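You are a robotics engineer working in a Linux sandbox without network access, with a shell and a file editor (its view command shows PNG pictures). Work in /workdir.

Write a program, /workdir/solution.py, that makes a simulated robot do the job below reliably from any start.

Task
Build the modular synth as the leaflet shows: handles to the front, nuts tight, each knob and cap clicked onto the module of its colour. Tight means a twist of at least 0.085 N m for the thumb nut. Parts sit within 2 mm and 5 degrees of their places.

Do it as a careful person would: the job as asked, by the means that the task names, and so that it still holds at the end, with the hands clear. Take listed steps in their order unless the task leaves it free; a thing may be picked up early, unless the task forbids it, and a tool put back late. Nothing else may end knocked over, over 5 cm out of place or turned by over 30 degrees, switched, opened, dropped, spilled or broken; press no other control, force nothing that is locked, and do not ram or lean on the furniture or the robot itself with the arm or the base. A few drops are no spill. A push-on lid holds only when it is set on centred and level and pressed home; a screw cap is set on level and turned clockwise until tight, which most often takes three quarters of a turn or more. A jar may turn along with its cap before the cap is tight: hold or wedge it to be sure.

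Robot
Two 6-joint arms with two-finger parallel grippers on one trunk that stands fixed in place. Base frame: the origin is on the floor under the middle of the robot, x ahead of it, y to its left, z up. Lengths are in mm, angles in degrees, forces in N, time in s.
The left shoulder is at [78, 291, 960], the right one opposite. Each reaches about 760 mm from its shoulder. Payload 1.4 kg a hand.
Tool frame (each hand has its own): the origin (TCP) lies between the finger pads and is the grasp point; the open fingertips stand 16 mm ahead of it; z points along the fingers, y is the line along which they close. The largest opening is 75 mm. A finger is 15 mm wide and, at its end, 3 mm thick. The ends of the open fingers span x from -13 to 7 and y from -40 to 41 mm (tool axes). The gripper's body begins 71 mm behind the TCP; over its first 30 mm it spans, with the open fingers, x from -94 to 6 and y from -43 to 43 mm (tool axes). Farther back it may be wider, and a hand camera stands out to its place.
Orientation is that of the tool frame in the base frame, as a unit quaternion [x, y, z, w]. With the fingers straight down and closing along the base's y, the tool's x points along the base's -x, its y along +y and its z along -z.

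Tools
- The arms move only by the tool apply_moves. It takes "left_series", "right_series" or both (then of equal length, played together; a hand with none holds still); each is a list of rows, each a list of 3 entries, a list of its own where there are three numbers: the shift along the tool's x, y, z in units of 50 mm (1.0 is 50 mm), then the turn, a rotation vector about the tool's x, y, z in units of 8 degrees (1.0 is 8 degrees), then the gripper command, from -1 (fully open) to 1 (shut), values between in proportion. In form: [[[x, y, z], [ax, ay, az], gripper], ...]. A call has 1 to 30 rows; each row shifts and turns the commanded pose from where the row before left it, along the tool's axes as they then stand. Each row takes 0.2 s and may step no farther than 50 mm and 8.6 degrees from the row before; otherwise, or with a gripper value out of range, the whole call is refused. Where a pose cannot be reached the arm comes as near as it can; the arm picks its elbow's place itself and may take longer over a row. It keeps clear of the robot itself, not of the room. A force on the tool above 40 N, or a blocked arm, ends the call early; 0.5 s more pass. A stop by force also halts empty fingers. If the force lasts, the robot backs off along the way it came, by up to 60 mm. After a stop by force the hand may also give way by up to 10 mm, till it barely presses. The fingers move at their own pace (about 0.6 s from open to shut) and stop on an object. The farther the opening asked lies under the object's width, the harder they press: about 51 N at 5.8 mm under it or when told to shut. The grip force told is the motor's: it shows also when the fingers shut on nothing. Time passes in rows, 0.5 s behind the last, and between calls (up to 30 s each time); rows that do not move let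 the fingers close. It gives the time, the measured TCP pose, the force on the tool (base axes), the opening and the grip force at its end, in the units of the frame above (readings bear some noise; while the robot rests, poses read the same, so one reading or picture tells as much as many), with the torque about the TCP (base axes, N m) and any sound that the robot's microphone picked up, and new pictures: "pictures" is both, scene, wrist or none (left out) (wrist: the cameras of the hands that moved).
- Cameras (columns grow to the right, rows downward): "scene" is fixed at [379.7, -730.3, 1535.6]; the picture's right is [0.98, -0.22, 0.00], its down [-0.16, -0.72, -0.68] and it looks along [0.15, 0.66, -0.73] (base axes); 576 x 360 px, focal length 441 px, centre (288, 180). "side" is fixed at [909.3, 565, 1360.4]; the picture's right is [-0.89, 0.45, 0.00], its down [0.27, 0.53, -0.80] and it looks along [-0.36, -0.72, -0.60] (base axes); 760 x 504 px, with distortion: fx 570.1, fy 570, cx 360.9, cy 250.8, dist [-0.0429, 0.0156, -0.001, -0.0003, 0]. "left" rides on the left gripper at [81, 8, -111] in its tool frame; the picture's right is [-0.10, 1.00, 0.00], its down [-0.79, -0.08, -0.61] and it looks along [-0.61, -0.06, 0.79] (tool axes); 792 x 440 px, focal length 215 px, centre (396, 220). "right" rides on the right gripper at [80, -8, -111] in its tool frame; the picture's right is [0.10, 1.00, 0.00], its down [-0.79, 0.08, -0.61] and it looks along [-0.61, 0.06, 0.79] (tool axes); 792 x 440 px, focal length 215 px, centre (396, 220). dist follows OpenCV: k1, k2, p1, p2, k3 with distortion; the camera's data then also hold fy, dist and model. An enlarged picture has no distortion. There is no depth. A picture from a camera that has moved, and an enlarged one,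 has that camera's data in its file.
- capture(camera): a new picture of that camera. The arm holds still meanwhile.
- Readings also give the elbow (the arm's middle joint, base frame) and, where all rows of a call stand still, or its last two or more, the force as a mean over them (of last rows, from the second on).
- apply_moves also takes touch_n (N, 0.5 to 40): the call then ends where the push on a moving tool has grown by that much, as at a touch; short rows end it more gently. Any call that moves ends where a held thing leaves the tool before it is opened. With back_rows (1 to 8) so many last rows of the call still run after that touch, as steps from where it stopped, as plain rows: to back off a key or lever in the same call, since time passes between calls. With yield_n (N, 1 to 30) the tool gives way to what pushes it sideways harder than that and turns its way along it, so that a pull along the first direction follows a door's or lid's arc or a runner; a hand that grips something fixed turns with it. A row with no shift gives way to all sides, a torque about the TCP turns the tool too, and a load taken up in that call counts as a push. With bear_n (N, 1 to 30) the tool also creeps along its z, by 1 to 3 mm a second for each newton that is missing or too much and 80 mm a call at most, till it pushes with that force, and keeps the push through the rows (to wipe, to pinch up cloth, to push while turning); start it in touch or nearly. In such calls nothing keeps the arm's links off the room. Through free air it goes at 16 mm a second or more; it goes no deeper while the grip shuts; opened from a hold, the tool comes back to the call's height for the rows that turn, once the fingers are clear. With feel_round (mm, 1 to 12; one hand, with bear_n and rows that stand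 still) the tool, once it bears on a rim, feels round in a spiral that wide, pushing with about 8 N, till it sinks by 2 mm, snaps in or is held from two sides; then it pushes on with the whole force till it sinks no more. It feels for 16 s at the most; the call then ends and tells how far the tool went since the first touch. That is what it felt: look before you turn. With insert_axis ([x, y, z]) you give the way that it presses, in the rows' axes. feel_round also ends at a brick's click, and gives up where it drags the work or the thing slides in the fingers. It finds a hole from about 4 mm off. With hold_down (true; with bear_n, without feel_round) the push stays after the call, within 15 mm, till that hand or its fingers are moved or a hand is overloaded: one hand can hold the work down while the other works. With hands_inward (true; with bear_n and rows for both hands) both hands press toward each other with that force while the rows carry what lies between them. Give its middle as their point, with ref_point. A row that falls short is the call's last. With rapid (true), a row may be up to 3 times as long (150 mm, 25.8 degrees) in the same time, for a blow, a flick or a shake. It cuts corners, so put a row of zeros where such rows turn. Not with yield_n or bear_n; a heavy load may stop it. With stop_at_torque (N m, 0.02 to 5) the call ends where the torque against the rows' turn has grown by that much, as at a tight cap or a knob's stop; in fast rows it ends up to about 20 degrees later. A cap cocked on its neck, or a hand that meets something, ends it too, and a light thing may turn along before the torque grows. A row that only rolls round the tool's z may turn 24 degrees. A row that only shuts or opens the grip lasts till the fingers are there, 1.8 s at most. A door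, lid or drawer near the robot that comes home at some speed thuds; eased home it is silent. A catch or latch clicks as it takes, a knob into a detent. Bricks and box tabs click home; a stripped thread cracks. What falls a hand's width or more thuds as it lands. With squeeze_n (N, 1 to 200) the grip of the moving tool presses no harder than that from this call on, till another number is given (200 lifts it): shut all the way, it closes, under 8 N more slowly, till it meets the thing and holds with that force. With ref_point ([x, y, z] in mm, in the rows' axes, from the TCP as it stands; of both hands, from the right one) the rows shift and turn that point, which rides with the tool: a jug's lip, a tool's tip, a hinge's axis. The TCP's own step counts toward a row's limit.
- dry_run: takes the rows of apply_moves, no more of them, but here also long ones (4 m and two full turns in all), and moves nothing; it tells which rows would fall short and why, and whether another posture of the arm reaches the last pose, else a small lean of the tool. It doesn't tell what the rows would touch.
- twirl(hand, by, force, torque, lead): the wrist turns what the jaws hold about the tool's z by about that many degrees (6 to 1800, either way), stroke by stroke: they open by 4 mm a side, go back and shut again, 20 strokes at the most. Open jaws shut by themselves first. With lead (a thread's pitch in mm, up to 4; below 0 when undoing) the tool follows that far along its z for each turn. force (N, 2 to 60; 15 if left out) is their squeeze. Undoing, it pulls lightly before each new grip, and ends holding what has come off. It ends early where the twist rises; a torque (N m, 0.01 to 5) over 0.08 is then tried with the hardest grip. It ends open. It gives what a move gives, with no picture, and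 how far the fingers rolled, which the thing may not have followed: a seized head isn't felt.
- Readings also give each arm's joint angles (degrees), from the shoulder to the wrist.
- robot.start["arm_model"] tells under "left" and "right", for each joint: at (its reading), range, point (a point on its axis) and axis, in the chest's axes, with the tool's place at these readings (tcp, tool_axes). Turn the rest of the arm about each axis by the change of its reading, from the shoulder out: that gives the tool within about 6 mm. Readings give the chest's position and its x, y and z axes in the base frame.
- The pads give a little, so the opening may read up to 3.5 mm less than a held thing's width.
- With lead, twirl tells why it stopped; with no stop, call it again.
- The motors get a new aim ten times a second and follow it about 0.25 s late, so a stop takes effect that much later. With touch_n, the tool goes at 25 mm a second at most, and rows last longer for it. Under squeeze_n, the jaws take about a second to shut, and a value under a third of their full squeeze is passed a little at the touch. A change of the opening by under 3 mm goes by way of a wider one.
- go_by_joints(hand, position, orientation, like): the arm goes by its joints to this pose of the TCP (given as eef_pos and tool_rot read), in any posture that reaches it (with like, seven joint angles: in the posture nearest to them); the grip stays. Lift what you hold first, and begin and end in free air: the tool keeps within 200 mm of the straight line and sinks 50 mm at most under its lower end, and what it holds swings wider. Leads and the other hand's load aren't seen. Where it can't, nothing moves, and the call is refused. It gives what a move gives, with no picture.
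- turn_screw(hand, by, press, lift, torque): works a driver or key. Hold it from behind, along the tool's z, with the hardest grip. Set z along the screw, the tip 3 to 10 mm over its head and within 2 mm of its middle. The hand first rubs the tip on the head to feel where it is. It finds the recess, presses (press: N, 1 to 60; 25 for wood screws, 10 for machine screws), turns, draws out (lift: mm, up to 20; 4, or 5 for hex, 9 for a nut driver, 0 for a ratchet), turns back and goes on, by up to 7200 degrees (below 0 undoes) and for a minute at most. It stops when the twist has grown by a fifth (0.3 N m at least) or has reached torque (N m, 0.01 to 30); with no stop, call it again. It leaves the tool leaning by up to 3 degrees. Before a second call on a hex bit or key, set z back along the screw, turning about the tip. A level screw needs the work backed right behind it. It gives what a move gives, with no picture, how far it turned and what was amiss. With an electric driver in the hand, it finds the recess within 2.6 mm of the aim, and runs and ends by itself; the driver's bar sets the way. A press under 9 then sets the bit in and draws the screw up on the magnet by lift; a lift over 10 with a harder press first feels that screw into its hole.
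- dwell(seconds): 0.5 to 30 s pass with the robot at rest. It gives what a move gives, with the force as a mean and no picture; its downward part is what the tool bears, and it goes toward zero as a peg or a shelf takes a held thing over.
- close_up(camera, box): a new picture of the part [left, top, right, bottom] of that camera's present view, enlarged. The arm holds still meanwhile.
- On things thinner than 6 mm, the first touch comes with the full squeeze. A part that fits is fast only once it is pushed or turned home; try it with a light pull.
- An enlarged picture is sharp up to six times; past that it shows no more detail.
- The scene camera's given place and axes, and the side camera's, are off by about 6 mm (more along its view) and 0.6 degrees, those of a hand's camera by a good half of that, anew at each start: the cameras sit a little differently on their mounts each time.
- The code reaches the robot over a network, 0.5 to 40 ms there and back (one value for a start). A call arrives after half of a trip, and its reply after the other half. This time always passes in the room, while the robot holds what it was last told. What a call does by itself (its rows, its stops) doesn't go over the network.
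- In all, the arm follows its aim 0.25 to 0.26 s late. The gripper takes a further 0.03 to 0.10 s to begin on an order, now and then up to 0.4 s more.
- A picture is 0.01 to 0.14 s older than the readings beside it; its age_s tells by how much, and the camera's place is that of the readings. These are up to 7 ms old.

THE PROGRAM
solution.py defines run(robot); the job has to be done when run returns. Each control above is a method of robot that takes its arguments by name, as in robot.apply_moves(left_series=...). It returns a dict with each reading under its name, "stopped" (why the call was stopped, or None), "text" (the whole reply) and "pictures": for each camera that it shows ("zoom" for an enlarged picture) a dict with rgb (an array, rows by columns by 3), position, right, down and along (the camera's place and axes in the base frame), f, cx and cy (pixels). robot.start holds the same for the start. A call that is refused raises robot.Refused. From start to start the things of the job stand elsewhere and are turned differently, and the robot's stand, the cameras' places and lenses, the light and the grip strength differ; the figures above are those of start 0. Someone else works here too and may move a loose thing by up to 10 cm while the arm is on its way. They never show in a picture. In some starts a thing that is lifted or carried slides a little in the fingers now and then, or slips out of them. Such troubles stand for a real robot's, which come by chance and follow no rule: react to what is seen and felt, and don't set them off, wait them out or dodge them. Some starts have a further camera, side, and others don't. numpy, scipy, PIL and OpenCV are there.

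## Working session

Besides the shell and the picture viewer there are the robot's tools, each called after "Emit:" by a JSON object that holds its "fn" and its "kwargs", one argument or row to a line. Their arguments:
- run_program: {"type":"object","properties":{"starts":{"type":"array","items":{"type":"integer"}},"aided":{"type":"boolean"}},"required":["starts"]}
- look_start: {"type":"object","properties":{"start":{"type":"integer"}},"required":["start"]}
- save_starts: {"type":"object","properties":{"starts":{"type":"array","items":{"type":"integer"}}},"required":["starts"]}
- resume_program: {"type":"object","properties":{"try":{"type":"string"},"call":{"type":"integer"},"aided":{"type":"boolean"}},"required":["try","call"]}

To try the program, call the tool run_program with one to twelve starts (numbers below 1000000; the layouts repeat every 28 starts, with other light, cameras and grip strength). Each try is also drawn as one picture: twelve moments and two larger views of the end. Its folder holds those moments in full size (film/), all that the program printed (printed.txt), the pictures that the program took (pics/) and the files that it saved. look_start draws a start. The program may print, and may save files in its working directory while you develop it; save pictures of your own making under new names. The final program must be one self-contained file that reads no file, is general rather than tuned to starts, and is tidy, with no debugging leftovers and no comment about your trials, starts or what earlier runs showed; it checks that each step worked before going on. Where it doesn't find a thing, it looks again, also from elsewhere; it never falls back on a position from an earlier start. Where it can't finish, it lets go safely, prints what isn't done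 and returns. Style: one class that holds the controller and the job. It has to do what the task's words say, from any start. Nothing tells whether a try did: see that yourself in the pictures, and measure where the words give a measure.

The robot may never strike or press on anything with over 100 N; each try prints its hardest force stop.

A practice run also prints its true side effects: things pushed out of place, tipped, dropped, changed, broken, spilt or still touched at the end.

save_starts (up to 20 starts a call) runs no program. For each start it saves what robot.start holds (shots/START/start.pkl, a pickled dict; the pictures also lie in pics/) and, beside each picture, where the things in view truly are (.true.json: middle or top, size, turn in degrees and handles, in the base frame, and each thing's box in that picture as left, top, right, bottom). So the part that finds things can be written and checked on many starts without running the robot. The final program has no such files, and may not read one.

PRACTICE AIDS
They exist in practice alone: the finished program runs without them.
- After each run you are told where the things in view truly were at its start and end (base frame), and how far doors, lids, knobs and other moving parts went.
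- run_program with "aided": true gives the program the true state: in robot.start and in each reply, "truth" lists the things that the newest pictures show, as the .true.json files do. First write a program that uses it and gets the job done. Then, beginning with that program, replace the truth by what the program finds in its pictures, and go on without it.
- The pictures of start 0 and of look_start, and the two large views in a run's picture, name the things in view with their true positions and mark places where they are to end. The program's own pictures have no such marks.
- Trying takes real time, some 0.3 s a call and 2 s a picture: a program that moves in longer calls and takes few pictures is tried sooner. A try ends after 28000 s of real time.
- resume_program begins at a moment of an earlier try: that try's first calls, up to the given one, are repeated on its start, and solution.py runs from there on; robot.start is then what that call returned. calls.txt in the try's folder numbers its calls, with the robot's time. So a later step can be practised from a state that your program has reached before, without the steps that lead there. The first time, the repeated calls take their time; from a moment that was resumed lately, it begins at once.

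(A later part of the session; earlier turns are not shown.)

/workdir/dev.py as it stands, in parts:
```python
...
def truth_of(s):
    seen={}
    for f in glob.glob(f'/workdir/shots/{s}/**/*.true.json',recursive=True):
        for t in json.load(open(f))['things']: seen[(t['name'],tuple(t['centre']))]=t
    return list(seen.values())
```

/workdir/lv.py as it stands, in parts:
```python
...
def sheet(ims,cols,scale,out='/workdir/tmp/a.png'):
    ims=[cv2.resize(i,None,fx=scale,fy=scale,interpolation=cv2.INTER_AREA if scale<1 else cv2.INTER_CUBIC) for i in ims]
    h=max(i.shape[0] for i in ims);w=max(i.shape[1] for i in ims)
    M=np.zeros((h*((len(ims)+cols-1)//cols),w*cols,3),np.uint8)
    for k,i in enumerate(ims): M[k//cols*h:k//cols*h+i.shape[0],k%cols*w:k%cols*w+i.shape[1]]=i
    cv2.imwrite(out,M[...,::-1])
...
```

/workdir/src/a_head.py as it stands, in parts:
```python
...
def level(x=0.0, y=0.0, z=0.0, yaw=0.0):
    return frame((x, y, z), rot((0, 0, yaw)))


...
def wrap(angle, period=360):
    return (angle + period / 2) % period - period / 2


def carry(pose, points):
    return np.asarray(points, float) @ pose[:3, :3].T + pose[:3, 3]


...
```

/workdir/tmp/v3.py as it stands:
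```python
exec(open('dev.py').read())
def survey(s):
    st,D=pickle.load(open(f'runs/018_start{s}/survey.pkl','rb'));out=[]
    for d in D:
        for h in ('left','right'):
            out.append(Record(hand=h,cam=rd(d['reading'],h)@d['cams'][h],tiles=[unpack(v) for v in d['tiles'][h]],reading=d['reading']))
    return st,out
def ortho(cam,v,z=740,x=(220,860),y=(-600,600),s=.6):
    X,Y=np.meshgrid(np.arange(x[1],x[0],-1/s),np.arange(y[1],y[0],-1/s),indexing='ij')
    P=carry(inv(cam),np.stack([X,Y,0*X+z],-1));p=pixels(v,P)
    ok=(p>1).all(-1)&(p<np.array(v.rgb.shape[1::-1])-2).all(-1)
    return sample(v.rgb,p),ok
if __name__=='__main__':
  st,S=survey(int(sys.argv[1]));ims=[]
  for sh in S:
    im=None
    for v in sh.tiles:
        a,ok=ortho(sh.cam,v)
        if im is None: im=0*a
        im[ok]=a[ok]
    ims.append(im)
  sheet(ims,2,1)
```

View /workdir/tmp/a.png

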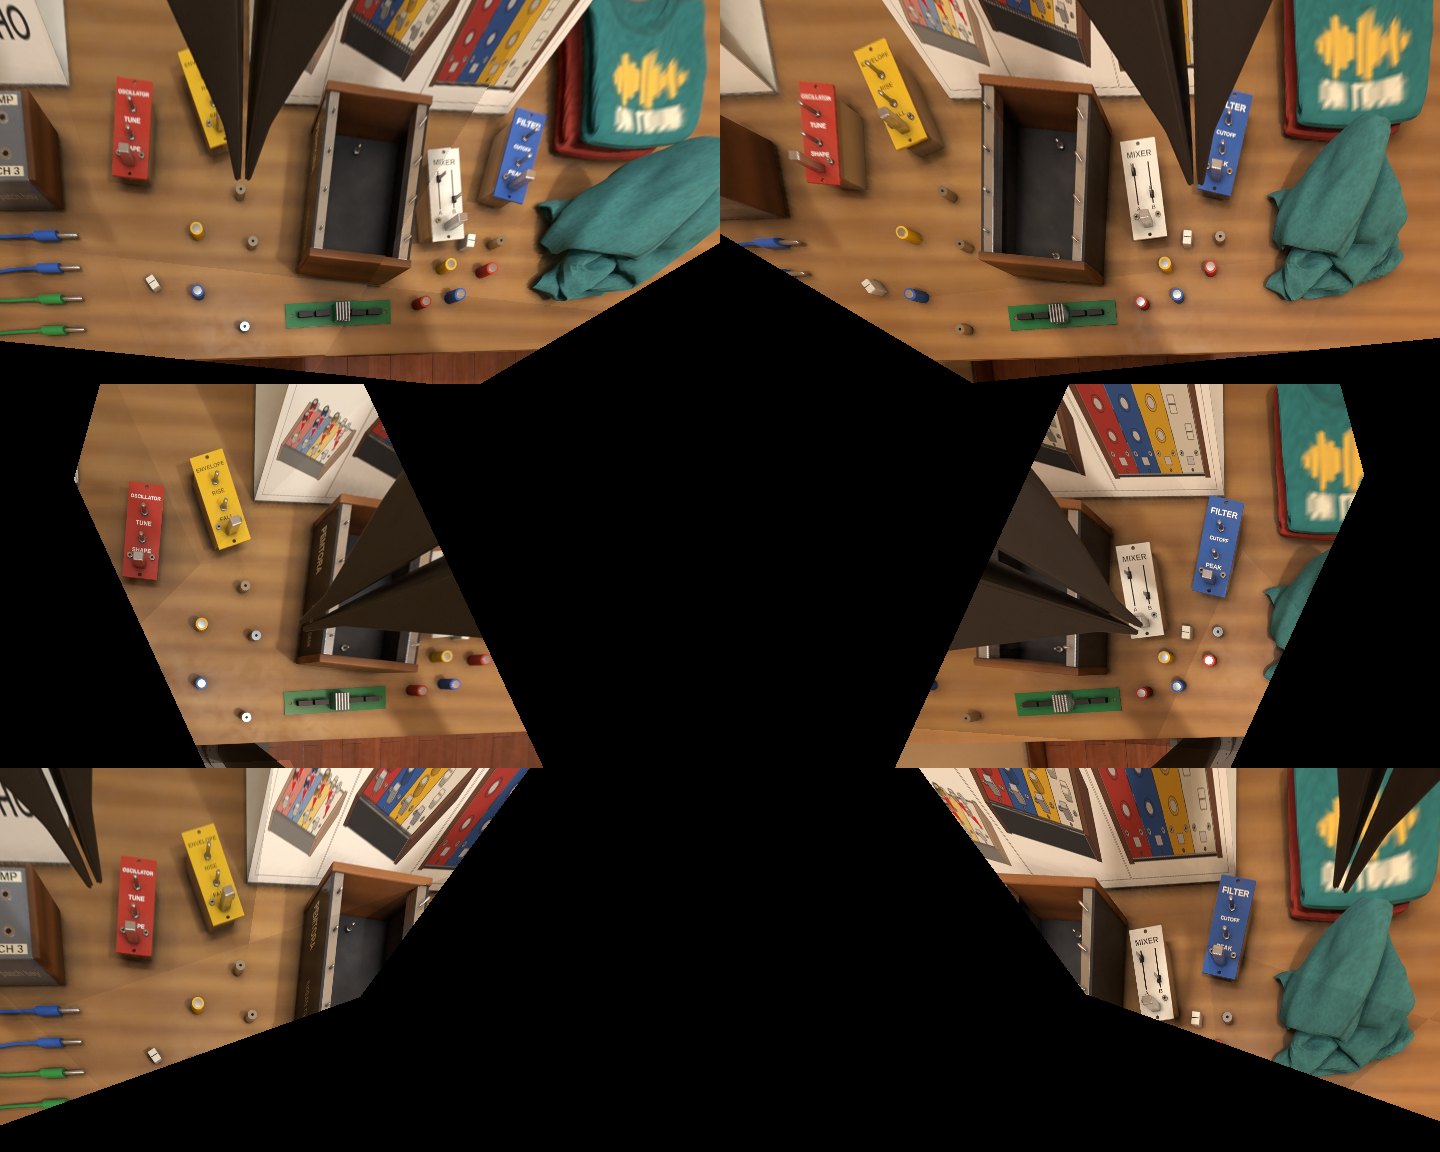

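```bash
cd /workdir && grep -v -e KEYS -e TRUTH runs/013_start2/o.txt | cut -c1-170 | sed -n 1,110p; grep -v -e KEYS -e TRUTH runs/015_start2/o.txt | cut -c1-170 | sed -n 15,90p
```

```text
4   #0 left fingers share 0.73 seen 263 sur 2.4 d [-5.8  5.2  4.5 -0.  -0.   0.3]
4   #1 right fingers share 0.80 seen 283 sur 0.9 d [ 2.5 -0.3 -0.4 -0.2 -0.1 -0. ]
6   #2 left fingers share 0.68 seen 293 sur 1.1 d [-0.   0.   0.1 -0.  -0.1 -0.1]
6   #3 right fingers share 0.80 seen 302 sur 1.7 d [ 0.4  0.1 -0.3  0.  -0.   0. ]
7   #4 left fingers share 0.81 seen 188 sur 1.9 d [ 0.2 -0.1 -0.3 -0.   0.1  0. ]
7   #5 right fingers share 0.82 seen 204 sur 2.4 d [-0.5 -0.2  0.4  0.   0.  -0. ]
7   #6 left case share 0.90 seen 965 sur 1.3 d [ -8.2  11.6 -13.3   2.2   1.7  -1. ]
7   #7 left case share 0.90 seen 987 sur 0.1 d [-0.  0.  0.  0.  0. -0.]
7   #8 left board share 0.94 seen 1012 sur 2.6 d [-0.7  0.6  0.4 -0.2  0.1  0.3]
7   #9 right case share 0.85 seen 704 sur 1.2 d [-13.2  -5.4  -9.9  -1.4   1.5   1.7]
7   #10 right case share 0.86 seen 721 sur 0.2 d [-0.  0.  0. -0.  0.  0.]
7   #11 right board share 0.86 seen 651 sur 2.1 d [ 0.4  0.  -0.4  0.1 -0.1  0.2]
15   #12 left case share 0.97 seen 2253 sur 1.8 d [ 0.6 -1.5  3.7 -0.  -0.3 -0.1]
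19   #13 left case share 0.91 seen 2288 sur 1.4 d [ 0.6 -0.7 -0.3  0.2 -0.1 -0.1]
23   #14 left board share 0.93 seen 888 sur 2.9 d [-1.5  0.1  1.2 -0.   0.7 -0.1]
25   #15 left board share 0.96 seen 828 sur 2.2 d [0.5 0.8 0.2 0.1 0.2 0.2]
28 settle 3
29 pre left tcp [324.55  53.53 763.87] F [-4.3, 3.5, 10.1] T [-0.18, -0.01, 0.06] w 41.9 0.1 e [-0.1   0.56  0.1  -1.63  0.01  0.24]
30 shut left tcp [325.25  51.13 763.77] F [-3.3, 3.6, 8.3] T [-0.06, -0.02, 0.03] w 20.7 58.4 e [-0.01  0.49  0.17 -1.2   0.25  0.16]
30   #16 left board share 0.86 seen 1854 sur 3.4 d [ 1.4 -1.7 -0.3  0.1  0.   0.3]
32   #17 left board share 0.78 seen 662 sur 0.5 d [ 0.2 -0.  -0.2  0.   0.3 -0.1]
32 in hand [-1.42  0.09  0.95 -0.33 -0.56 -0.37]
35   #18 left case share 0.90 seen 2615 sur 1.4 d [-0.5 -1.5  0.9 -0.1 -0.1 -0.1]
35   #19 left board share 0.67 seen 572 sur 0.8 d [-0.   0.   0.2 -0.1 -0.5 -0.1]
38   #20 left case share 0.93 seen 2655 sur 2.1 d [-0.7 -0.   0.2  0.2  0.1 -0. ]
44 settle 7
44 off  [ 0.4  0.3 14.5 -0.1  0.  -0. ] F [-3.1, 2.7, -2.4] Tz -0.05 w 20.8
44 off 12 [ 0.6 -0.4 10.1 -0.1 -0.2 -0.1] F [-3.0, 3.0, 1.4] Tz -0.03 w 20.8
45 off 9 [ 1.5  0.9  7.7 -0.1 -0.2  0.1] F [-6.8, 3.6, 0.2] Tz -0.07 w 20.8
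46 off 6 [ 0.1  0.1  5.   0.1 -0.1 -0. ] F [0.4, -0.3, 1.0] Tz -0.06 w 20.8
47 off 3 [ 0.5  0.5  0.9  0.1  0.  -0. ] F [-7.8, 4.7, 0.6] Tz -0.01 w 20.8
48 off 0 [ 0.4  0.6  0.5 -0.1 -0.2  0.1] F [5.3, -3.8, 5.9] Tz -0.01 w 20.8
49 off -3 [-0.2 -0.5  0.4  0.   0.2 -0. ] F [-3.3, 2.9, 6.3] Tz 0.0 w 20.8
54   #21 left case share 0.88 seen 2578 sur 2.9 d [ 1.7  0.8  1.4 -0.  -0.2 -0. ]
54   #22 left board share 0.77 seen 716 sur 1.1 d [ 0.1 -0.5  0.5  0.1  0.7 -0.1]
54 off released [ 0.2 -0.5  0.5 -0.   0.7 -0.1] F [-1.2, 0.0, -1.9] Tz 0.05 w 59.6
58   #23 left red module share 0.94 seen 435 sur 2.4 d [-1.3  1.5  0.8  0.2  0.3 -0.7]
60   #24 left red module share 0.92 seen 411 sur 3.5 d [-0.6  2.  -0.1  0.   0.1  0.1]
67 settle -1
68 pre left tcp [488.42 325.18 786.18] F [-1.0, 0.0, 1.6] T [-0.01, 0.02, 0.02] w 33.7 0.0 e [-0.05  0.23  0.06 -0.34  0.27 -0.18]
69 shut left tcp [488.8  324.98 785.84] F [-7.2, -0.5, 2.7] T [-0.02, -0.17, 0.02] w 13.6 59.4 e [ 0.08  0.03  0.34 -0.53  0.03 -0.17]
69   #25 left red module share 0.92 seen 322 sur 0.9 d [ 0.3 -0.2  0.1  0.6  0.1  0.5]
70   #26 left red module share 0.92 seen 342 sur 0.1 d [ 0.1  0.  -0.   0.1 -0.   0. ]
70 in hand [ 1.35  0.13 -1.91 -0.5  -0.41 -0.5 ]
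73   #27 left case share 0.85 seen 2458 sur 2.7 d [ 1.5  1.2 -1.3 -0.1 -0.4  0.2]
73   #28 left red module share 0.95 seen 354 sur 0.3 d [-0.  -0.1 -0.  -0.1  0.  -0. ]
75   #29 left case share 0.75 seen 2067 sur 2.4 d [ 0.4 -1.2 -0.2 -0.1 -0.1 -0.1]
82 settle -1
82 off  [-0.3 -0.3 16.1  0.1  0.4 -0.1] F [-4.3, 2.4, -1.0] Tz 0.01 w 13.6
83 off 12 [-0.9  0.6 12.   0.2  0.4  0. ] F [0.3, 0.2, 1.1] Tz -0.03 w 13.6
84 off 9 [-1.7  0.2  7.8  0.2  0.5  0. ] F [2.0, -0.2, 0.9] Tz -0.04 w 13.6
85 off 6 [-0.9  0.8  5.4  0.1  0.5  0.1] F [0.4, -0.8, 1.1] Tz 0.01 w 13.6
86 off 3 [-0.6  0.2  2.1  0.1  0.5  0. ] F [-3.9, 2.1, 0.8] Tz -0.02 w 13.6
87 off 0 [-0.9 -0.3  2.3  0.1  0.1  0. ] F [3.7, -1.4, 6.1] Tz -0.01 w 13.6
88 off -3 [-1.3  0.5  0.8  0.2  0.5  0. ] F [-5.3, 0.8, 12.6] Tz 0.06 w 13.6
93   #30 left case share 0.84 seen 2415 sur 1.8 d [ 0.2 -0.2  1.1 -0.  -0.2 -0.1]
93   #31 left red module share 0.96 seen 479 sur 1.2 d [-0.5  0.2  1.7 -0.   0.4 -0.1]
93 off released [-0.4  0.1  1.5 -0.1  0.4 -0.1] F [0.4, 0.3, -3.2] Tz -0.02 w 60.3
96   #32 left any knob share 0.96 seen 215 sur 0.9 d [-0.5 -0.3  0.8 -0.   0.   0. ]
98   #33 left any knob share 0.93 seen 239 sur 1.2 d [ 0.1  0.6  0.1 -0.1  0.1  0. ]
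98 settle 0
100 pre left tcp [401.33 213.42 756.54] F [-1.2, 0.2, 1.9] T [0.03, 0.04, 0.04] w 39.5 0.1 e [ 0.18 -0.09  0.24 -0.6  -0.37 -0.39]
101 shut left tcp [401.96 214.67 756.46] F [-0.4, -0.3, 2.3] T [0.06, 0.04, 0.05] w 18.0 59.5 e [-0.09 -0.12  0.28 -0.56 -0.22 -0.25]
101   #34 left any knob share 0.95 seen 169 sur 1.3 d [ 0.3  0.9 -0.2  0.6  0.9  0.2]
102   #35 left any knob share 0.96 seen 169 sur 0.5 d [ 0.1 -0.1 -0.2 -0.2  0.2  0.2]
102 in hand [-0.73  0.03 -2.26 -0.25 -0.97 -0.54]
105   #36 left red module share 0.92 seen 1124 sur 1.6 d [ 0.6  0.6 -0.3 -0.1 -0.4  0.1]
105   #37 left any knob share 0.95 seen 168 sur 0.4 d [ 0.1 -0.1 -0.1 -0.1 -0.   0.3]
107   #38 left red module share 0.80 seen 916 sur 2.3 d [-0.4  0.9  0.5 -0.   0.2 -0. ]
113 settle -1
113 off  [-0.5 -0.4 15.2  0.   0.3  0. ] F [5.2, -2.6, 1.0] Tz 0.01 w 18.0
114 off 12 [ 1.6 -1.2 11.4 -0.1 -0.2 -0.1] F [-2.3, 1.3, 1.6] Tz 0.07 w 18.0
115 off 9 [ 1.  -0.4  8.8  0.1  0.   0. ] F [-0.3, 0.5, 2.1] Tz 0.01 w 18.0
116 off 6 [ 0.4 -1.   3.1 -0.1  0.1  0. ] F [5.3, -2.8, -0.5] Tz 0.02 w 18.0
117 off 3 [ 0.5 -0.6  2.6  0.1  0.   0. ] F [1.9, -1.3, 0.4] Tz 0.05 w 18.0
118 off 0 [-0.1 -0.3 -0.2  0.1  0.1 -0.1] F [-0.7, -0.7, 3.1] Tz 0.04 w 18.0
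119 off -3 [-0.4 -0.2 -1.   0.   0.2  0. ] F [3.9, -1.7, 9.4] Tz 0.03 w 18.0
136 TEXT the left tool went since the first touch: [0.2, 0.1, 0.0]
136 off felt [-0.2  0.8 -1.7 -0.5 -1.5 -0.1] F [-6.7, 1.6, 9.2] Tz 0.06 w 18.0
138 off bear12 [-0.3  0.9 -1.7 -0.4 -1.8 -0.2] F [-1.5, 0.0, 12.9] Tz 0.01 w 18.0
140 off bear18 [-0.5  0.8 -2.6 -0.4 -1.8 -0.2] F [0.1, 0.0, 18.2] Tz -0.01 w 18.0
142 off bear25 [-1.6  0.9 -4.4 -0.4 -1.8 -0.2] F [-1.5, 0.0, 25.3] Tz -0.03 w 18.0
147   #39 left red module share 0.90 seen 1069 sur 3.0 d [ 1.3 -0.9  0.5  0.2 -0.5 -0.1]
147   #40 left any knob share 0.93 seen 227 sur 1.1 d [-0.1  0.6  0.7  0.1  0.6  0. ]
147 off released [-0.3  0.5  0.7 -0.1  0.6  0. ] F [0.2, 0.1, -2.0] Tz -0.08 w 59.9
151   #41 left nut share 0.97 seen 224 sur 0.9 d [-0.7  0.8 -0.2  0.1  0.1  0. ]
153   #42 left nut share 0.97 seen 246 sur 1.0 d [-0.1 -0.2 -0.3 -0.1  0.2  0. ]
158 settle 7
159 pre left tcp [336.65 340.57 756.39] F [-0.6, -0.3, 2.3] T [0.04, 0.05, -0.01] w 33.9 0.0 e [-0.18 -2.03 -0.08  0.43 -1.48  0.97]
160 shut left tcp [337.64 340.99 756.64] F [-2.3, -1.5, 1.0] T [0.06, 0.01, 0.04] w 13.3 59.2 e [-0.27 -2.02 -0.05  0.62 -1.44  0.94]
160   #43 left nut share 0.98 seen 152 sur 1.5 d [ 0.6  0.7  0.4 -0.   0.1 -0. ]
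162   #44 left nut share 0.95 seen 146 sur 0.5 d [ 0.3 -0.  -0.2  0.  -0.1  0.1]
162 in hand [-0.39 -0.02 -2.52 -0.09 -0.26  0.07]
165   #45 left case share 0.94 seen 964 sur 1.9 d [0.8 0.7 0.4 0.2 0.3 0.3]
165   #46 left nut share 0.74 seen 115 sur 0.3 d [ 0.1  0.  -0.1  0.  -0.1 -0. ]
168   #47 left case share 0.97 seen 922 sur 1.7 d [-0.2 -0.7  0.3  0.1  0.   0.2]
174 settle -1
174 off  [-1.4  2.1 10.6  0.   0.1 -0.1] F [8.3, -5.0, -0.9] Tz 0.08 w 13.3
175 off 10 [-1.1 -0.2  9.7 -0.1 -0.1 -0.1] F [-7.6, 2.3, -0.4] Tz -0.01 w 13.3
176 off 8 [-0.2  0.2  7.2 -0.4 -0.2 -0.1] F [0.7, -0.1, -0.3] Tz 0.01 w 13.3
177 off 6 [-0.6  0.2  6.1 -0.3 -0.2 -0.1] F [1.0, -0.7, 0.9] Tz -0.02 w 13.3
178 off 4 [-0.1  0.1  4.9 -0.3  0.  -0.1] F [-9.1, 4.3, 0.6] Tz -0.02 w 13.3
179 off 2 [-0.7 -0.3  4.7 -0.2 -0.3 -0.2] F [4.0, -3.3, 7.6] Tz 0.01 w 13.3
179   #48 pic on
196 TEXT the left tool went since the first touch: [0.1, 0.0, -0.4]
196 off felt [ 0.6  0.7  3.9  0.3 -0.9 -1.1] F [-10.3, 3.8, 4.8] Tz -0.22 w 13.5
196   #49 pic felt
201 off turn0 [  0.1  -0.2   3.7  -0.   -0.5 -89.6] F [-7.9, 2.8, 6.1] Tz 0.03 w 13.1
206   #50 pic turned0
212 off turn1 [  1.5  -4.4   0.7  -0.7  -1.2 -90. ] F [0.1, 0.2, 3.2] Tz 0.05 w 12.8
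22   #14 left any knob share 0.96 seen 212 sur 1.5 d [-0.8  0.5  1.8  0.  -0.   0.1]
24   #15 left any knob share 0.93 seen 237 sur 2.1 d [ 0.1  1.1  0.6 -0.1  0.1  0.1]
26 settle 2
27 pre left tcp [403.56 213.28 757.61] F [-4.2, 0.3, 1.7] T [0.05, 0.02, 0.03] w 39.4 0.1 e [ 0.    0.01  0.26 -0.75 -0.52 -0.41]
28 shut left tcp [403.66 213.28 756.91] F [-3.6, 1.1, 2.1] T [0.07, 0.0, 0.09] w 17.9 59.3 e [-0.   -0.11  0.26 -0.63 -0.52 -0.41]
28   #16 left any knob share 0.91 seen 169 sur 1.3 d [ 0.4 -0.6 -0.1  0.8  0.6  0.2]
29   #17 left any knob share 0.93 seen 172 sur 0.6 d [ 0.1 -0.1 -0.2 -0.3  0.2  0.2]
29 in hand [ 0.5   0.06 -1.94 -0.38 -0.86 -0.5 ]
31   #18 left yellow module share 0.90 seen 258 sur 1.0 d [ 0.4 -0.4  0.5  0.   0.1 -0.6]
31   #19 left any knob share 0.94 seen 173 sur 0.4 d [ 0.1 -0.  -0.1 -0.1 -0.1  0.2]
33   #20 left yellow module share 0.95 seen 290 sur 2.5 d [-0.2 -0.9  0.2  0.1  0.  -0.1]
35 settle 3
35 off  [-0.1  0.2 14.1  0.1 -0.1  0.1] F [4.3, -0.8, -1.8] Tz -0.04 w 17.9
36 off 12 [ 0.   0.3 10.3 -0.  -0.1  0.1] F [-4.1, 1.0, 1.2] Tz -0.04 w 17.9
37 off 9 [ 0.1  0.9  7.3 -0.  -0.2  0.2] F [-0.4, 0.3, 1.6] Tz -0.05 w 17.9
38 off 6 [ 0.5 -0.2  5.3 -0.  -0.3  0.1] F [-1.6, 0.7, 2.4] Tz -0.03 w 17.9
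39 off 3 [ 0.5  0.5  1.8 -0.  -0.2  0.2] F [-6.6, 2.0, 1.6] Tz 0.04 w 17.9
40 TEXT heard: snap
40 off 0 [-0.  -0.4 -0.3 -0.1 -0.3 -0.1] F [0.9, 0.7, 7.7] Tz 0.06 w 17.9
41 off press6 [-0.1 -0.3 -0.2 -0.1 -0.2 -0.1] F [2.8, 0.1, 6.5] Tz -0.01 w 17.9
44 off press10 [-0.2 -0.3 -0.5 -0.1 -0.4 -0.1] F [4.3, -0.2, 10.0] Tz 0.03 w 17.9
46 off press15 [-0.4 -0.1 -0.7 -0.1 -0.3 -0.1] F [3.1, -1.7, 12.7] Tz 0.0 w 17.9
49 off press20 [-0.5  0.8 -1.5 -0.  -0.2  0.1] F [-4.1, 0.2, 17.0] Tz 0.01 w 17.9
51 off press26 [-0.9  0.  -2.  -0.1 -0.3  0. ] F [-0.2, -0.3, 22.4] Tz 0.04 w 17.9
54 off press32 [-1.9  0.3 -3.  -0.   0.   0.1] F [-1.7, 0.7, 26.1] Tz 0.01 w 17.9
55   #21 left any knob share 0.98 seen 130 sur 0.7 d [ 0.1 -0.  -0.1 -0.   0.1  0.1]
56 off pull [-1.2  0.4  1.3  0.   0.1  0.2] F [-1.0, -0.4, -2.2] Tz -0.03 w 17.9
58 off pull [-0.7  1.   3.  -0.   0.2  0. ] F [-0.9, -0.3, -3.7] Tz 0.03 w 17.9
62   #22 left yellow module share 0.94 seen 377 sur 2.8 d [-1.2  1.9  1.2  0.  -0.1  0.1]
62   #23 left any knob share 0.94 seen 216 sur 0.5 d [-0.1  0.   0.7 -0.1 -0.3  0. ]
62 off released [-0.1  0.   0.7 -0.  -0.3  0. ] F [0.6, -1.1, -3.0] Tz 0.03 w 59.6
68   #24 right case share 0.86 seen 1919 sur 1.5 d [-0.1  1.6  2.8  0.3 -0.2  0.1]
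73   #25 right case share 0.87 seen 2058 sur 2.4 d [-0.4  1.9 -1.5 -0.2 -0.2  0.2]
76   #26 right cap share 0.98 seen 182 sur 2.0 d [-6.   0.4  1.7  0.   0.2 -3.9]
78   #27 right cap share 0.99 seen 199 sur 1.3 d [ 0.4  0.6 -0.3 -0.2  0.1  0.1]
81 settle 3
82 pre right tcp [ 337.33 -212.78  756.25] F [0.0, -1.0, 2.0] T [0.04, 0.1, 0.06] w 32.8 0.0 e [-0.09  0.23 -0.17 -0.12 -0.45 -0.58]
83 shut right tcp [ 337.53 -212.68  755.94] F [-0.4, -1.5, 2.9] T [0.04, 0.03, 0.06] w 12.1 58.7 e [-0.15  0.12 -0.08 -0.14 -0.34 -0.52]
83   #28 right cap share 0.95 seen 115 sur 1.3 d [ 0.7  0.3 -0.2 -0.3 -0.2  0.2]
84   #29 right cap share 0.89 seen 107 sur 1.1 d [ 0.1  0.  -0.4  0.   1.5  0.1]
84 in hand [-1.28 -0.14 -1.61  0.44 -1.52 -0.13]
87   #30 right white module share 0.93 seen 1552 sur 2.8 d [ 1.4 -1.3  3.4  0.4 -0.1 -0.1]
87   #31 right cap share 0.90 seen 111 sur 1.5 d [-0.3 -0.2  0.5  0.6 -0.6 -0.2]
90   #32 right white module share 0.89 seen 1355 sur 8.7 d [ 0.1 -3.1 -0.5 -0.  -0.1 -0.3]
96 settle -1
96 off  [ 1.9  1.  14.  -0.3 -0.2  0. ] F [-9.5, -4.0, 0.5] Tz 0.04 w 12.1
97 off 10 [ 3.  -0.4 13.  -0.3 -0.4 -0.1] F [-6.6, -1.0, 0.5] Tz 0.01 w 12.1
98 off 8 [ 2.8 -0.4 10.  -0.3 -0.4 -0.1] F [-2.5, -0.5, 0.4] Tz 0.01 w 12.1
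99 off 6 [ 3.1 -0.1  8.8 -0.3 -0.7 -0.1] F [8.2, 1.9, 5.5] Tz 0.03 w 12.1
101 off 3 [ 2.7  0.3  7.1 -0.4 -0.8  0. ] F [4.0, 1.0, 13.0] Tz 0.02 w 12.1
102 off press6 [ 3.2 -0.2  7.8 -0.3 -0.9 -0.1] F [7.2, 1.8, 9.5] Tz 0.02 w 12.1
105 off press10 [ 3.   0.7  7.4 -0.4 -0.9  0. ] F [6.1, 2.6, 11.8] Tz -0.02 w 12.1
108 off press15 [ 2.7  0.8  6.5 -0.4 -0.8  0. ] F [-6.5, -2.2, 12.0] Tz -0.01 w 12.1
110 off press20 [ 2.5  1.3  5.8 -0.4 -0.6  0.1] F [2.3, 0.3, 18.7] Tz 0.04 w 12.1
112 off press26 [ 2.2  1.5  4.5 -0.4 -0.7  0.1] F [-3.6, -2.0, 22.5] Tz 0.0 w 12.1
115 off press32 [ 0.4  1.   2.2 -0.2 -0.1  0. ] F [1.4, 0.4, 27.4] Tz 0.04 w 12.1
116   #33 right cap share 0.98 seen 125 sur 1.5 d [-0.4 -0.2  0.4  0.   0.1  0.1]
118 off pull [ 3.8 -0.6  6.9 -0.3 -0.6 -0. ] F [-4.8, -1.6, 11.9] Tz 0.02 w 12.1
119 off pull [ 4.5 -0.8  8.6 -0.3 -0.8 -0. ] F [6.2, 1.8, 7.6] Tz 0.04 w 12.1
125   #34 right white module share 0.95 seen 1476 sur 2.6 d [ 2.3 -0.   1.5 -0.  -0.1 -0.2]
125   #35 right cap share 0.33 seen 56 sur 8.3 d [-3.6  4.2 -2.1 -2.2 -1.6 -0.1]
125 off released [-0.  0.  0.  0.  0. -0.] F [7.4, 2.6, -1.1] Tz 0.04 w 59.8
```

```bash
cd /workdir && cat > tmp/v4.py <<'EOF'
exec(open('dev.py').read())
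for s in range(14):
    out=[]
    for t in truth_of(s):
        if 'module' in t['name']:
            P=level(*t['centre'][:2],0,t['yaw']+90);h=carry(P,[-47,0,0]);sd=np.sign(h[1])
            out.append(f"{t['name'][:3]} r{np.hypot(h[0]-60,abs(h[1])-300):.0f} y{h[1]:.0f} a{wrap(t['yaw']+90):.0f}")
        if 'case' in t['name']: out.insert(0,f"case {t['centre'][0]:.0f},{t['centre'][1]:.0f} a{wrap(t['yaw']+90):.0f}")
    print(s,' | '.join(out))
EOF
python tmp/v4.py; ls -la --time-style=full-iso runs/018_start*/survey.pkl
```

```text
0 case 627,-70 a-6 | osc r475 y205 a0 | fil r536 y-336 a4 | env r554 y126 a5 | mix r548 y-251 a-4
1 case 662,105 a7 | osc r577 y402 a-27 | fil r577 y-205 a14 | env r589 y279 a2 | mix r606 y-85 a-2
2 case 475,42 a-7 | osc r429 y325 a2 | fil r405 y-263 a4 | env r491 y234 a176 | mix r450 y-181 a24
3 case 571,35 a-13 | osc r437 y303 a1 | fil r482 y-256 a16 | env r492 y220 a3 | mix r528 y-154 a3
4 case 607,-88 a-2 | osc r517 y188 a4 | fil r437 y-350 a-8 | env r520 y101 a4 | mix r432 y-248 a1
5 case 672,-62 a-7 | osc r643 y181 a25 | fil r565 y-355 a7 | env r595 y105 a3 | mix r578 y-246 a4
6 case 639,48 a-7 | osc r618 y294 a30 | fil r511 y-251 a10 | env r504 y218 a1 | mix r516 y-154 a-2
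7 case 522,103 a-7 | osc r490 y406 a-38 | fil r408 y-185 a5 | env r414 y265 a0 | mix r498 y-80 a6
8 case 588,-126 a3 | osc r501 y203 a-17 | fil r597 y-395 a17 | env r516 y79 a10 | mix r478 y-295 a2
9 case 618,-2 a8 | osc r496 y245 a21 | fil r577 y-272 a-14 | env r530 y165 a0 | mix r538 y-199 a8
10 case 583,39 a-11 | osc r448 y330 a-17 | fil r460 y-217 a-14 | env r519 y210 a11 | mix r486 y-136 a0
11 case 486,12 a-97 | osc r472 y347 a-7 | fil r441 y-232 a-14 | env r524 y213 a18 | mix r414 y-130 a5
12 case 583,-125 a3 | osc r523 y209 a-23 | fil r510 y-398 a2 | env r559 y85 a-27 | mix r485 y-321 a-2
13 case 562,35 a11 | osc r460 y331 a-24 | fil r466 y-228 a-5 | env r472 y212 a4 | mix r567 y-137 a-1
-rw-r--r-- 1 agent agent 17511198 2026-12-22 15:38:11.297860466 +0000 runs/018_start1/survey.pkl
-rw-r--r-- 1 agent agent 17454878 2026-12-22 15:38:28.705859685 +0000 runs/018_start11/survey.pkl
-rw-r--r-- 1 agent agent 17558517 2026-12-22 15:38:28.233859706 +0000 runs/018_start12/survey.pkl
-rw-r--r-- 1 agent agent 18009551 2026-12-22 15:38:11.133860474 +0000 runs/018_start31/survey.pkl
-rw-r--r-- 1 agent agent 17476744 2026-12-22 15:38:12.313860421 +0000 runs/018_start4/survey.pkl
-rw-r--r-- 1 agent agent 17094733 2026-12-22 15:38:13.521860367 +0000 runs/018_start6/survey.pkl
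```

```bash
cd /workdir && cat > tmp/v5.py <<'EOF'
exec(open('tmp/v3.py').read().split("if __name__")[0])
def canvas(sh):
    C=np.zeros((1320,2376,3),np.uint8)
    for v in sh.tiles:
        x,y=np.round(np.array([1187.5,659.5])-v.centre).astype(int);C[y:y+440,x:x+792]=v.rgb
    return C
ims=[]
for s in (11,1,4,6,12,31):
    st,S=survey(s)
    for sh in S[:2]:
        C=cv2.resize(canvas(sh),None,fx=1/3,fy=1/3,interpolation=cv2.INTER_AREA)[:278]
        ims.append(C)
    print(s,[v.f for v in S[0].tiles[:1]],st['pictures']['left']['f'],st['pictures']['left']['rgb'].shape,st['chest position'])
sheet(ims,2,1)
EOF
python tmp/v5.py
```

```text
11 [645.3] 215.2 (440, 792, 3) [-0.1, 0.1, 960.0]
1 [645.3] 215.2 (440, 792, 3) [-0.1, -0.1, 960.1]
4 [645.3] 215.2 (440, 792, 3) [0.1, 0.1, 959.8]
6 [645.3] 215.2 (440, 792, 3) [0.1, 0.0, 960.0]
12 [645.3] 215.2 (440, 792, 3) [0.0, -0.2, 960.0]
31 [645.3] 215.2 (440, 792, 3) [0.0, -0.0, 959.9]
```

View /workdir/tmp/a.png

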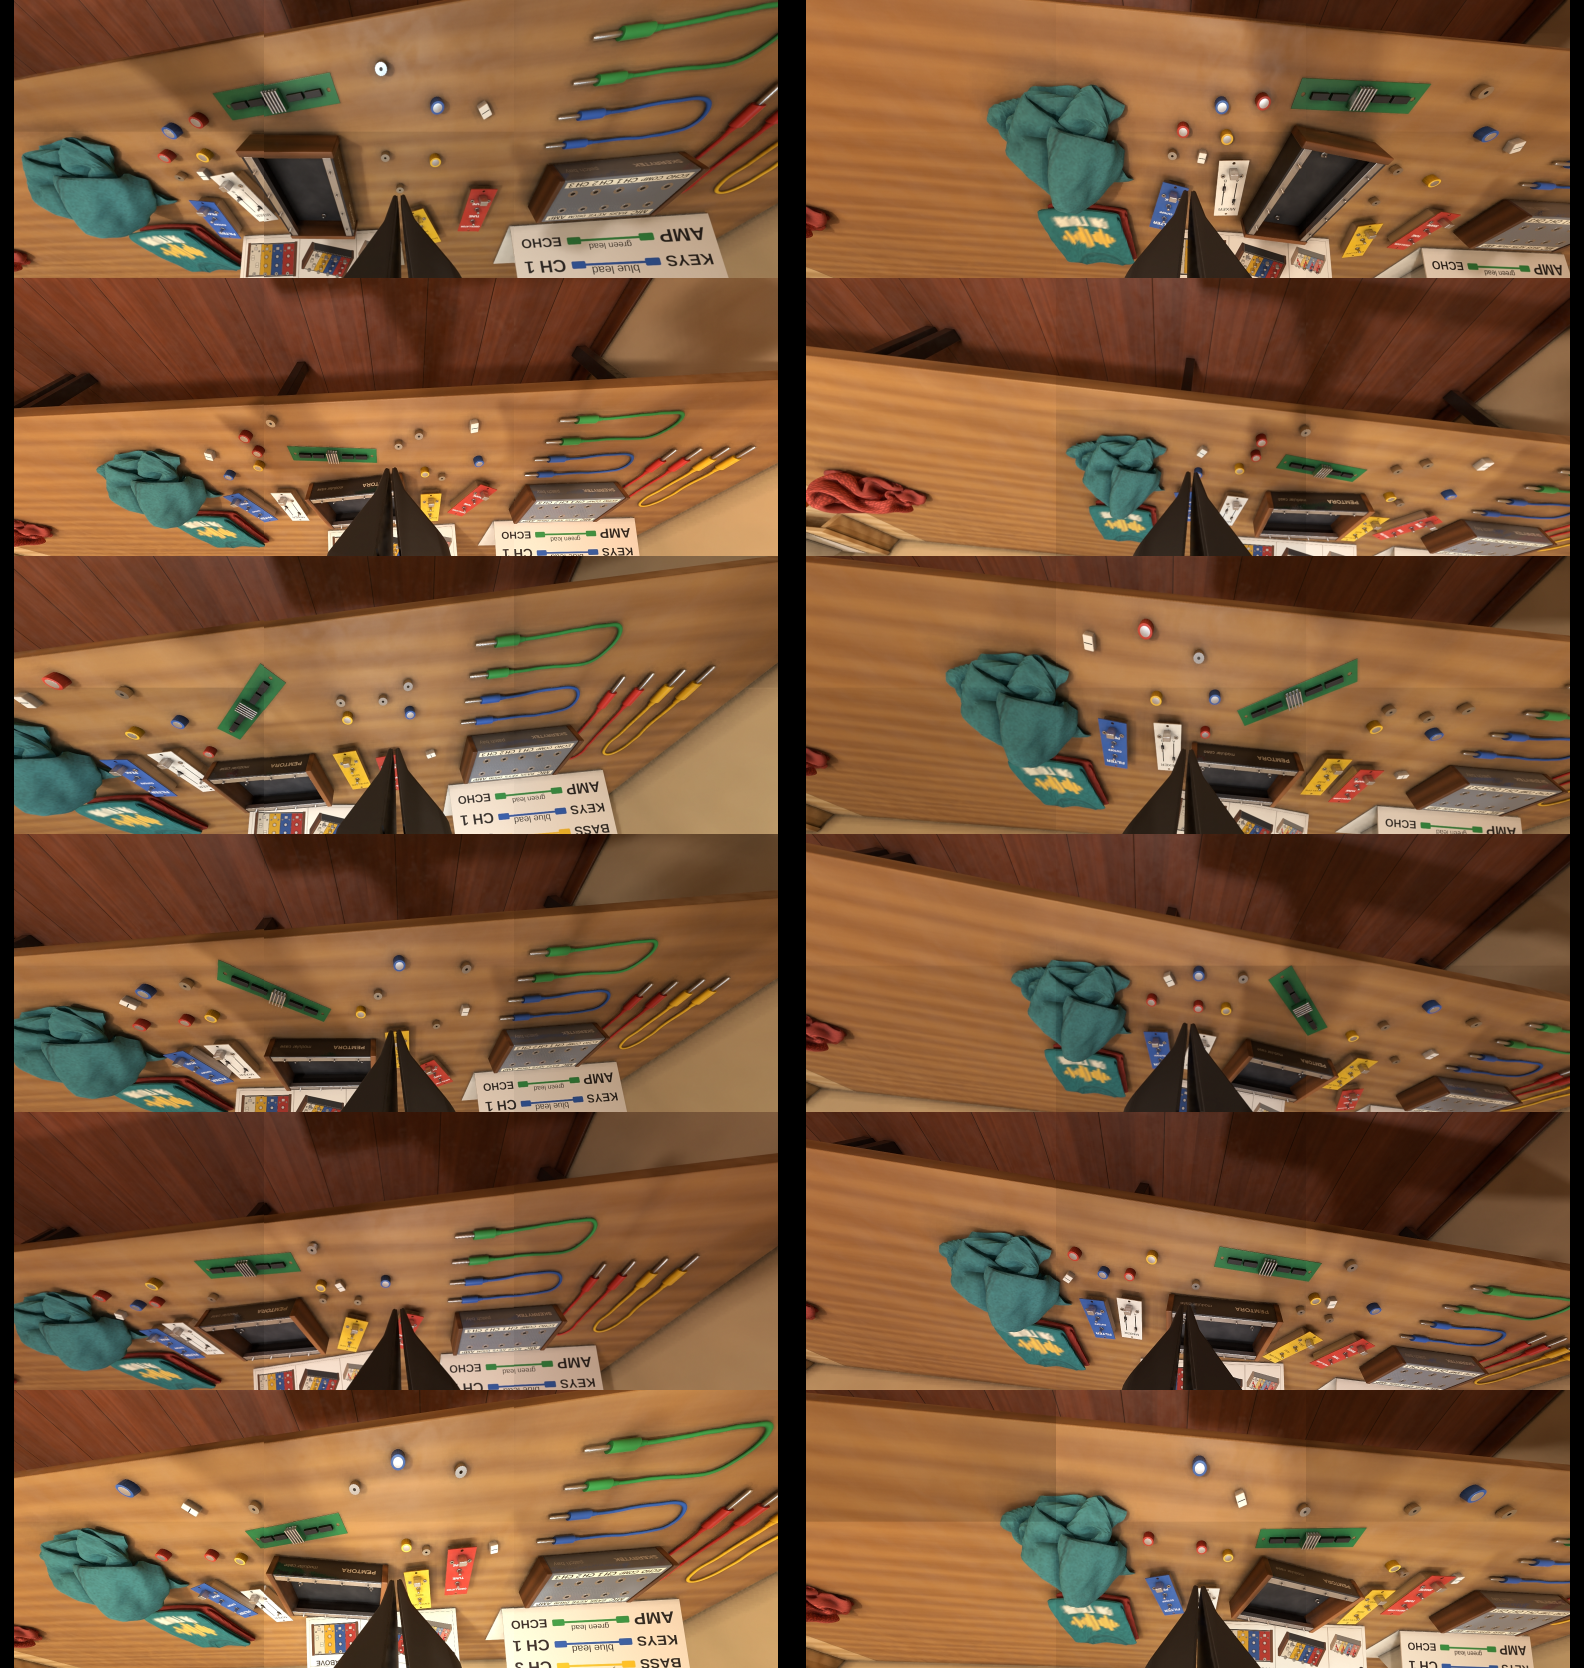

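```bash
cd /workdir && grep -e turn runs/017_start2/o.txt | cut -c1-170; grep -e 'left nut' runs/017_start2/o.txt | cut -c1-170 | tail -27; ls runs/017_start2; tail -20 runs/017_start2/printed.txt; grep KEYS runs/017_start2/o.txt runs/015_start2/o.txt | cut -c1-400
```

```text
327 turn0 12 [-7.5, 3.3, 0.1] [0.02, 0.04, 0.06] 13.6 11.4 59.0 -0.57
340 turn1 12 [6.3, -0.9, 3.1] [0.06, 0.05, 0.06] 13.6 13.1 58.0 -0.73
352 turn2 12 [1.7, 0.8, 3.5] [0.01, 0.0, 0.07] 13.6 11.8 58.0 -0.77
364 turn3 12 [-8.6, 2.0, 0.1] [0.09, 0.01, 0.08] 13.6 11.9 58.0 -0.8
376 turn4 12 [-4.7, 2.3, -0.5] [0.06, -0.04, 0.09] 13.4 12.4 58.0 -0.99
389 turn5 12 [-8.3, 3.3, 0.0] [0.07, -0.02, 0.06] 13.8 10.1 58.0 -0.96
401 turn6 12 [-8.8, 2.9, -0.5] [0.07, 0.01, 0.12] 13.7 11.7 58.0 -0.79
413 turn7 12 [-7.5, 2.6, 0.1] [0.06, -0.08, 0.06] 13.8 9.6 58.0 -0.79
426 turn8 12 [-8.1, 2.9, 0.1] [0.02, 0.0, 0.09] 13.6 12.8 58.0 -1.0
438 turn9 12 [1.7, -0.2, 3.2] [0.03, 0.0, 0.07] 13.5 11.0 58.0 -0.89
450 turn10 12 [-9.0, 1.7, 0.9] [0.04, -0.08, 0.09] 13.5 11.9 58.0 -0.94
462 turn11 12 [-6.0, 1.5, 2.3] [0.06, -0.02, 0.08] 13.4 10.9 57.0 -0.93
475 turn12 12 [-6.1, 2.2, 2.3] [0.01, -0.1, 0.02] 13.7 11.8 58.0 -1.02
487 turn13 12 [-9.1, 3.0, 0.3] [0.08, -0.1, 0.03] 13.7 11.2 57.0 -0.76
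499 turn14 12 [-1.8, 1.5, 2.0] [0.05, 0.01, 0.08] 13.7 12.7 58.0 -0.96
512 turn15 12 [-5.1, 1.8, 0.4] [0.01, 0.03, 0.07] 13.5 11.7 58.0 -0.99
524 turn16 12 [-8.2, 2.0, -0.3] [0.01, -0.07, 0.16] 14.1 10.3 58.0 -1.12
536 turn17 12 [-8.1, 2.1, 0.0] [0.05, -0.02, 0.17] 13.9 11.6 57.0 -1.1
548 turn18 12 [-9.1, 1.5, -0.2] [0.05, 0.0, 0.14] 14.1 11.1 58.0 -1.34
560 turn19 12 [-8.0, 1.3, -0.7] [0.06, 0.04, 0.16] 13.9 11.5 58.0 -1.09
570 turn20 12 [6.1, -3.1, -0.1] [0.02, 0.05, 0.13] 14.1 14.1 65.0 -0.89
578 turn21 16 [6.7, -3.2, 0.7] [0.01, 0.04, 0.16] 14.1 20.2 66.0 -1.02
585 turn22 20 [7.7, -4.4, 0.2] [0.04, 0.0, 0.15] 14.1 19.3 67.0 -1.02
592 turn23 25 [-0.2, -1.5, -1.7] [0.08, 0.01, 0.19] 13.6 25.2 66.0 -1.13
599 turn24 32 [5.5, -3.6, 0.4] [0.05, 0.05, 0.25] 13.4 30.0 66.0 -1.31
606 turn25 40 [5.8, -2.9, 1.5] [-0.04, -0.05, 0.21] 13.1 32.8 66.0 -1.77
612 turn26 60 [5.7, -3.2, 0.9] [-0.06, 0.03, 0.23] 12.8 59.1 66.0 -1.24
332   #16 left nut share 0.97 seen 241 sur 0.9 d [ 0.6  0.5  1.  -0.   0.1 -0. ]
345   #17 left nut share 0.97 seen 241 sur 0.6 d [-0.4  0.5 -0.   0.   0.1 -0. ]
357   #18 left nut share 0.97 seen 241 sur 0.6 d [ 0.6 -0.4  0.2  0.   0.  -0. ]
369   #19 left nut share 0.97 seen 240 sur 0.4 d [ 0.5  0.1 -0.3  0.   0.  -0. ]
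381   #20 left nut share 0.98 seen 214 sur 0.5 d [-0.2  0.3 -0.5 -0.   0.  -0. ]
394   #21 left nut share 0.97 seen 245 sur 0.9 d [ 0.5 -0.2  0.9 -0.  -0.   0. ]
406   #22 left nut share 0.96 seen 242 sur 0.9 d [-0.3  0.2 -1.  -0.   0.   0. ]
418   #23 left nut share 0.99 seen 248 sur 0.5 d [ 0.2 -0.3 -0.5 -0.   0.1  0. ]
430   #24 left nut share 0.97 seen 245 sur 0.6 d [-0.3  0.1 -0.7  0.   0.   0. ]
443   #25 left nut share 0.99 seen 249 sur 0.6 d [-0.  -0.2 -0.7 -0.   0.   0. ]
455   #26 left nut share 0.99 seen 248 sur 0.7 d [ 0.   0.4 -0.7  0.   0.   0. ]
467   #27 left nut share 0.97 seen 245 sur 0.3 d [ 0.1 -0.3 -0.2  0.   0.   0. ]
480   #28 left nut share 0.99 seen 248 sur 0.6 d [-0.5 -0.1 -0.4  0.   0.1  0. ]
492   #29 left nut share 0.99 seen 248 sur 0.5 d [ 0.5 -0.1 -0.4 -0.   0.1  0. ]
504   #30 left nut share 0.97 seen 244 sur 0.4 d [-0.1 -0.  -0.4 -0.   0.   0. ]
516   #31 left nut share 0.98 seen 218 sur 0.6 d [ 0.2 -0.  -0.5 -0.   0.1 -0. ]
529   #32 left nut share 0.96 seen 242 sur 0.6 d [ 0.5 -0.1 -0.3  0.1  0.1 -0.1]
541   #33 left nut share 0.97 seen 247 sur 0.4 d [-0.3 -0.1 -0.1  0.1  0.1 -0.1]
553   #34 left nut share 0.98 seen 245 sur 0.5 d [-0.3  0.1  0.   0.1  0.1 -0.1]
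566   #35 left nut share 0.97 seen 245 sur 0.2 d [-0.1 -0.1  0.   0.   0.  -0. ]
573   #36 left nut share 0.98 seen 243 sur 0.4 d [-0.  -0.  -0.   0.   0.1 -0. ]
580   #37 left nut share 0.97 seen 244 sur 0.3 d [ 0.   0.  -0.1  0.   0.1 -0. ]
587   #38 left nut share 0.96 seen 242 sur 0.3 d [ 0.1 -0.   0.1  0.   0.1 -0. ]
595   #39 left nut share 0.98 seen 246 sur 0.2 d [ 0.2 -0.1 -0.1 -0.   0.  -0. ]
601   #40 left nut share 0.98 seen 248 sur 0.5 d [-0.1  0.1 -0.2  0.   0.1 -0. ]
608   #41 left nut share 0.96 seen 242 sur 0.6 d [ 0.3  0.5 -0.2  0.1  0.  -0. ]
614   #42 left nut share 0.97 seen 247 sur 0.4 d [-0.3 -0.  -0.1  0.1  0.  -0. ]
calls.pkl
calls.txt
film
film.png
log.pkl
o.txt
pics
printed.txt
solution.py
runs/015_start2/o.txt:3 KEYS {"right joints allow a turn about the tool's z of": [120.0, -120.0], "left joints allow a turn about the tool's z of": [120.0, -120.0]}
runs/015_start2/o.txt:4 KEYS {'right_mean force': [-1.9, -1.05, -0.44], 'left_mean force': [2.83, -1.44, 0.91]}
runs/015_start2/o.txt:40 KEYS {'heard': 'snap'}
```

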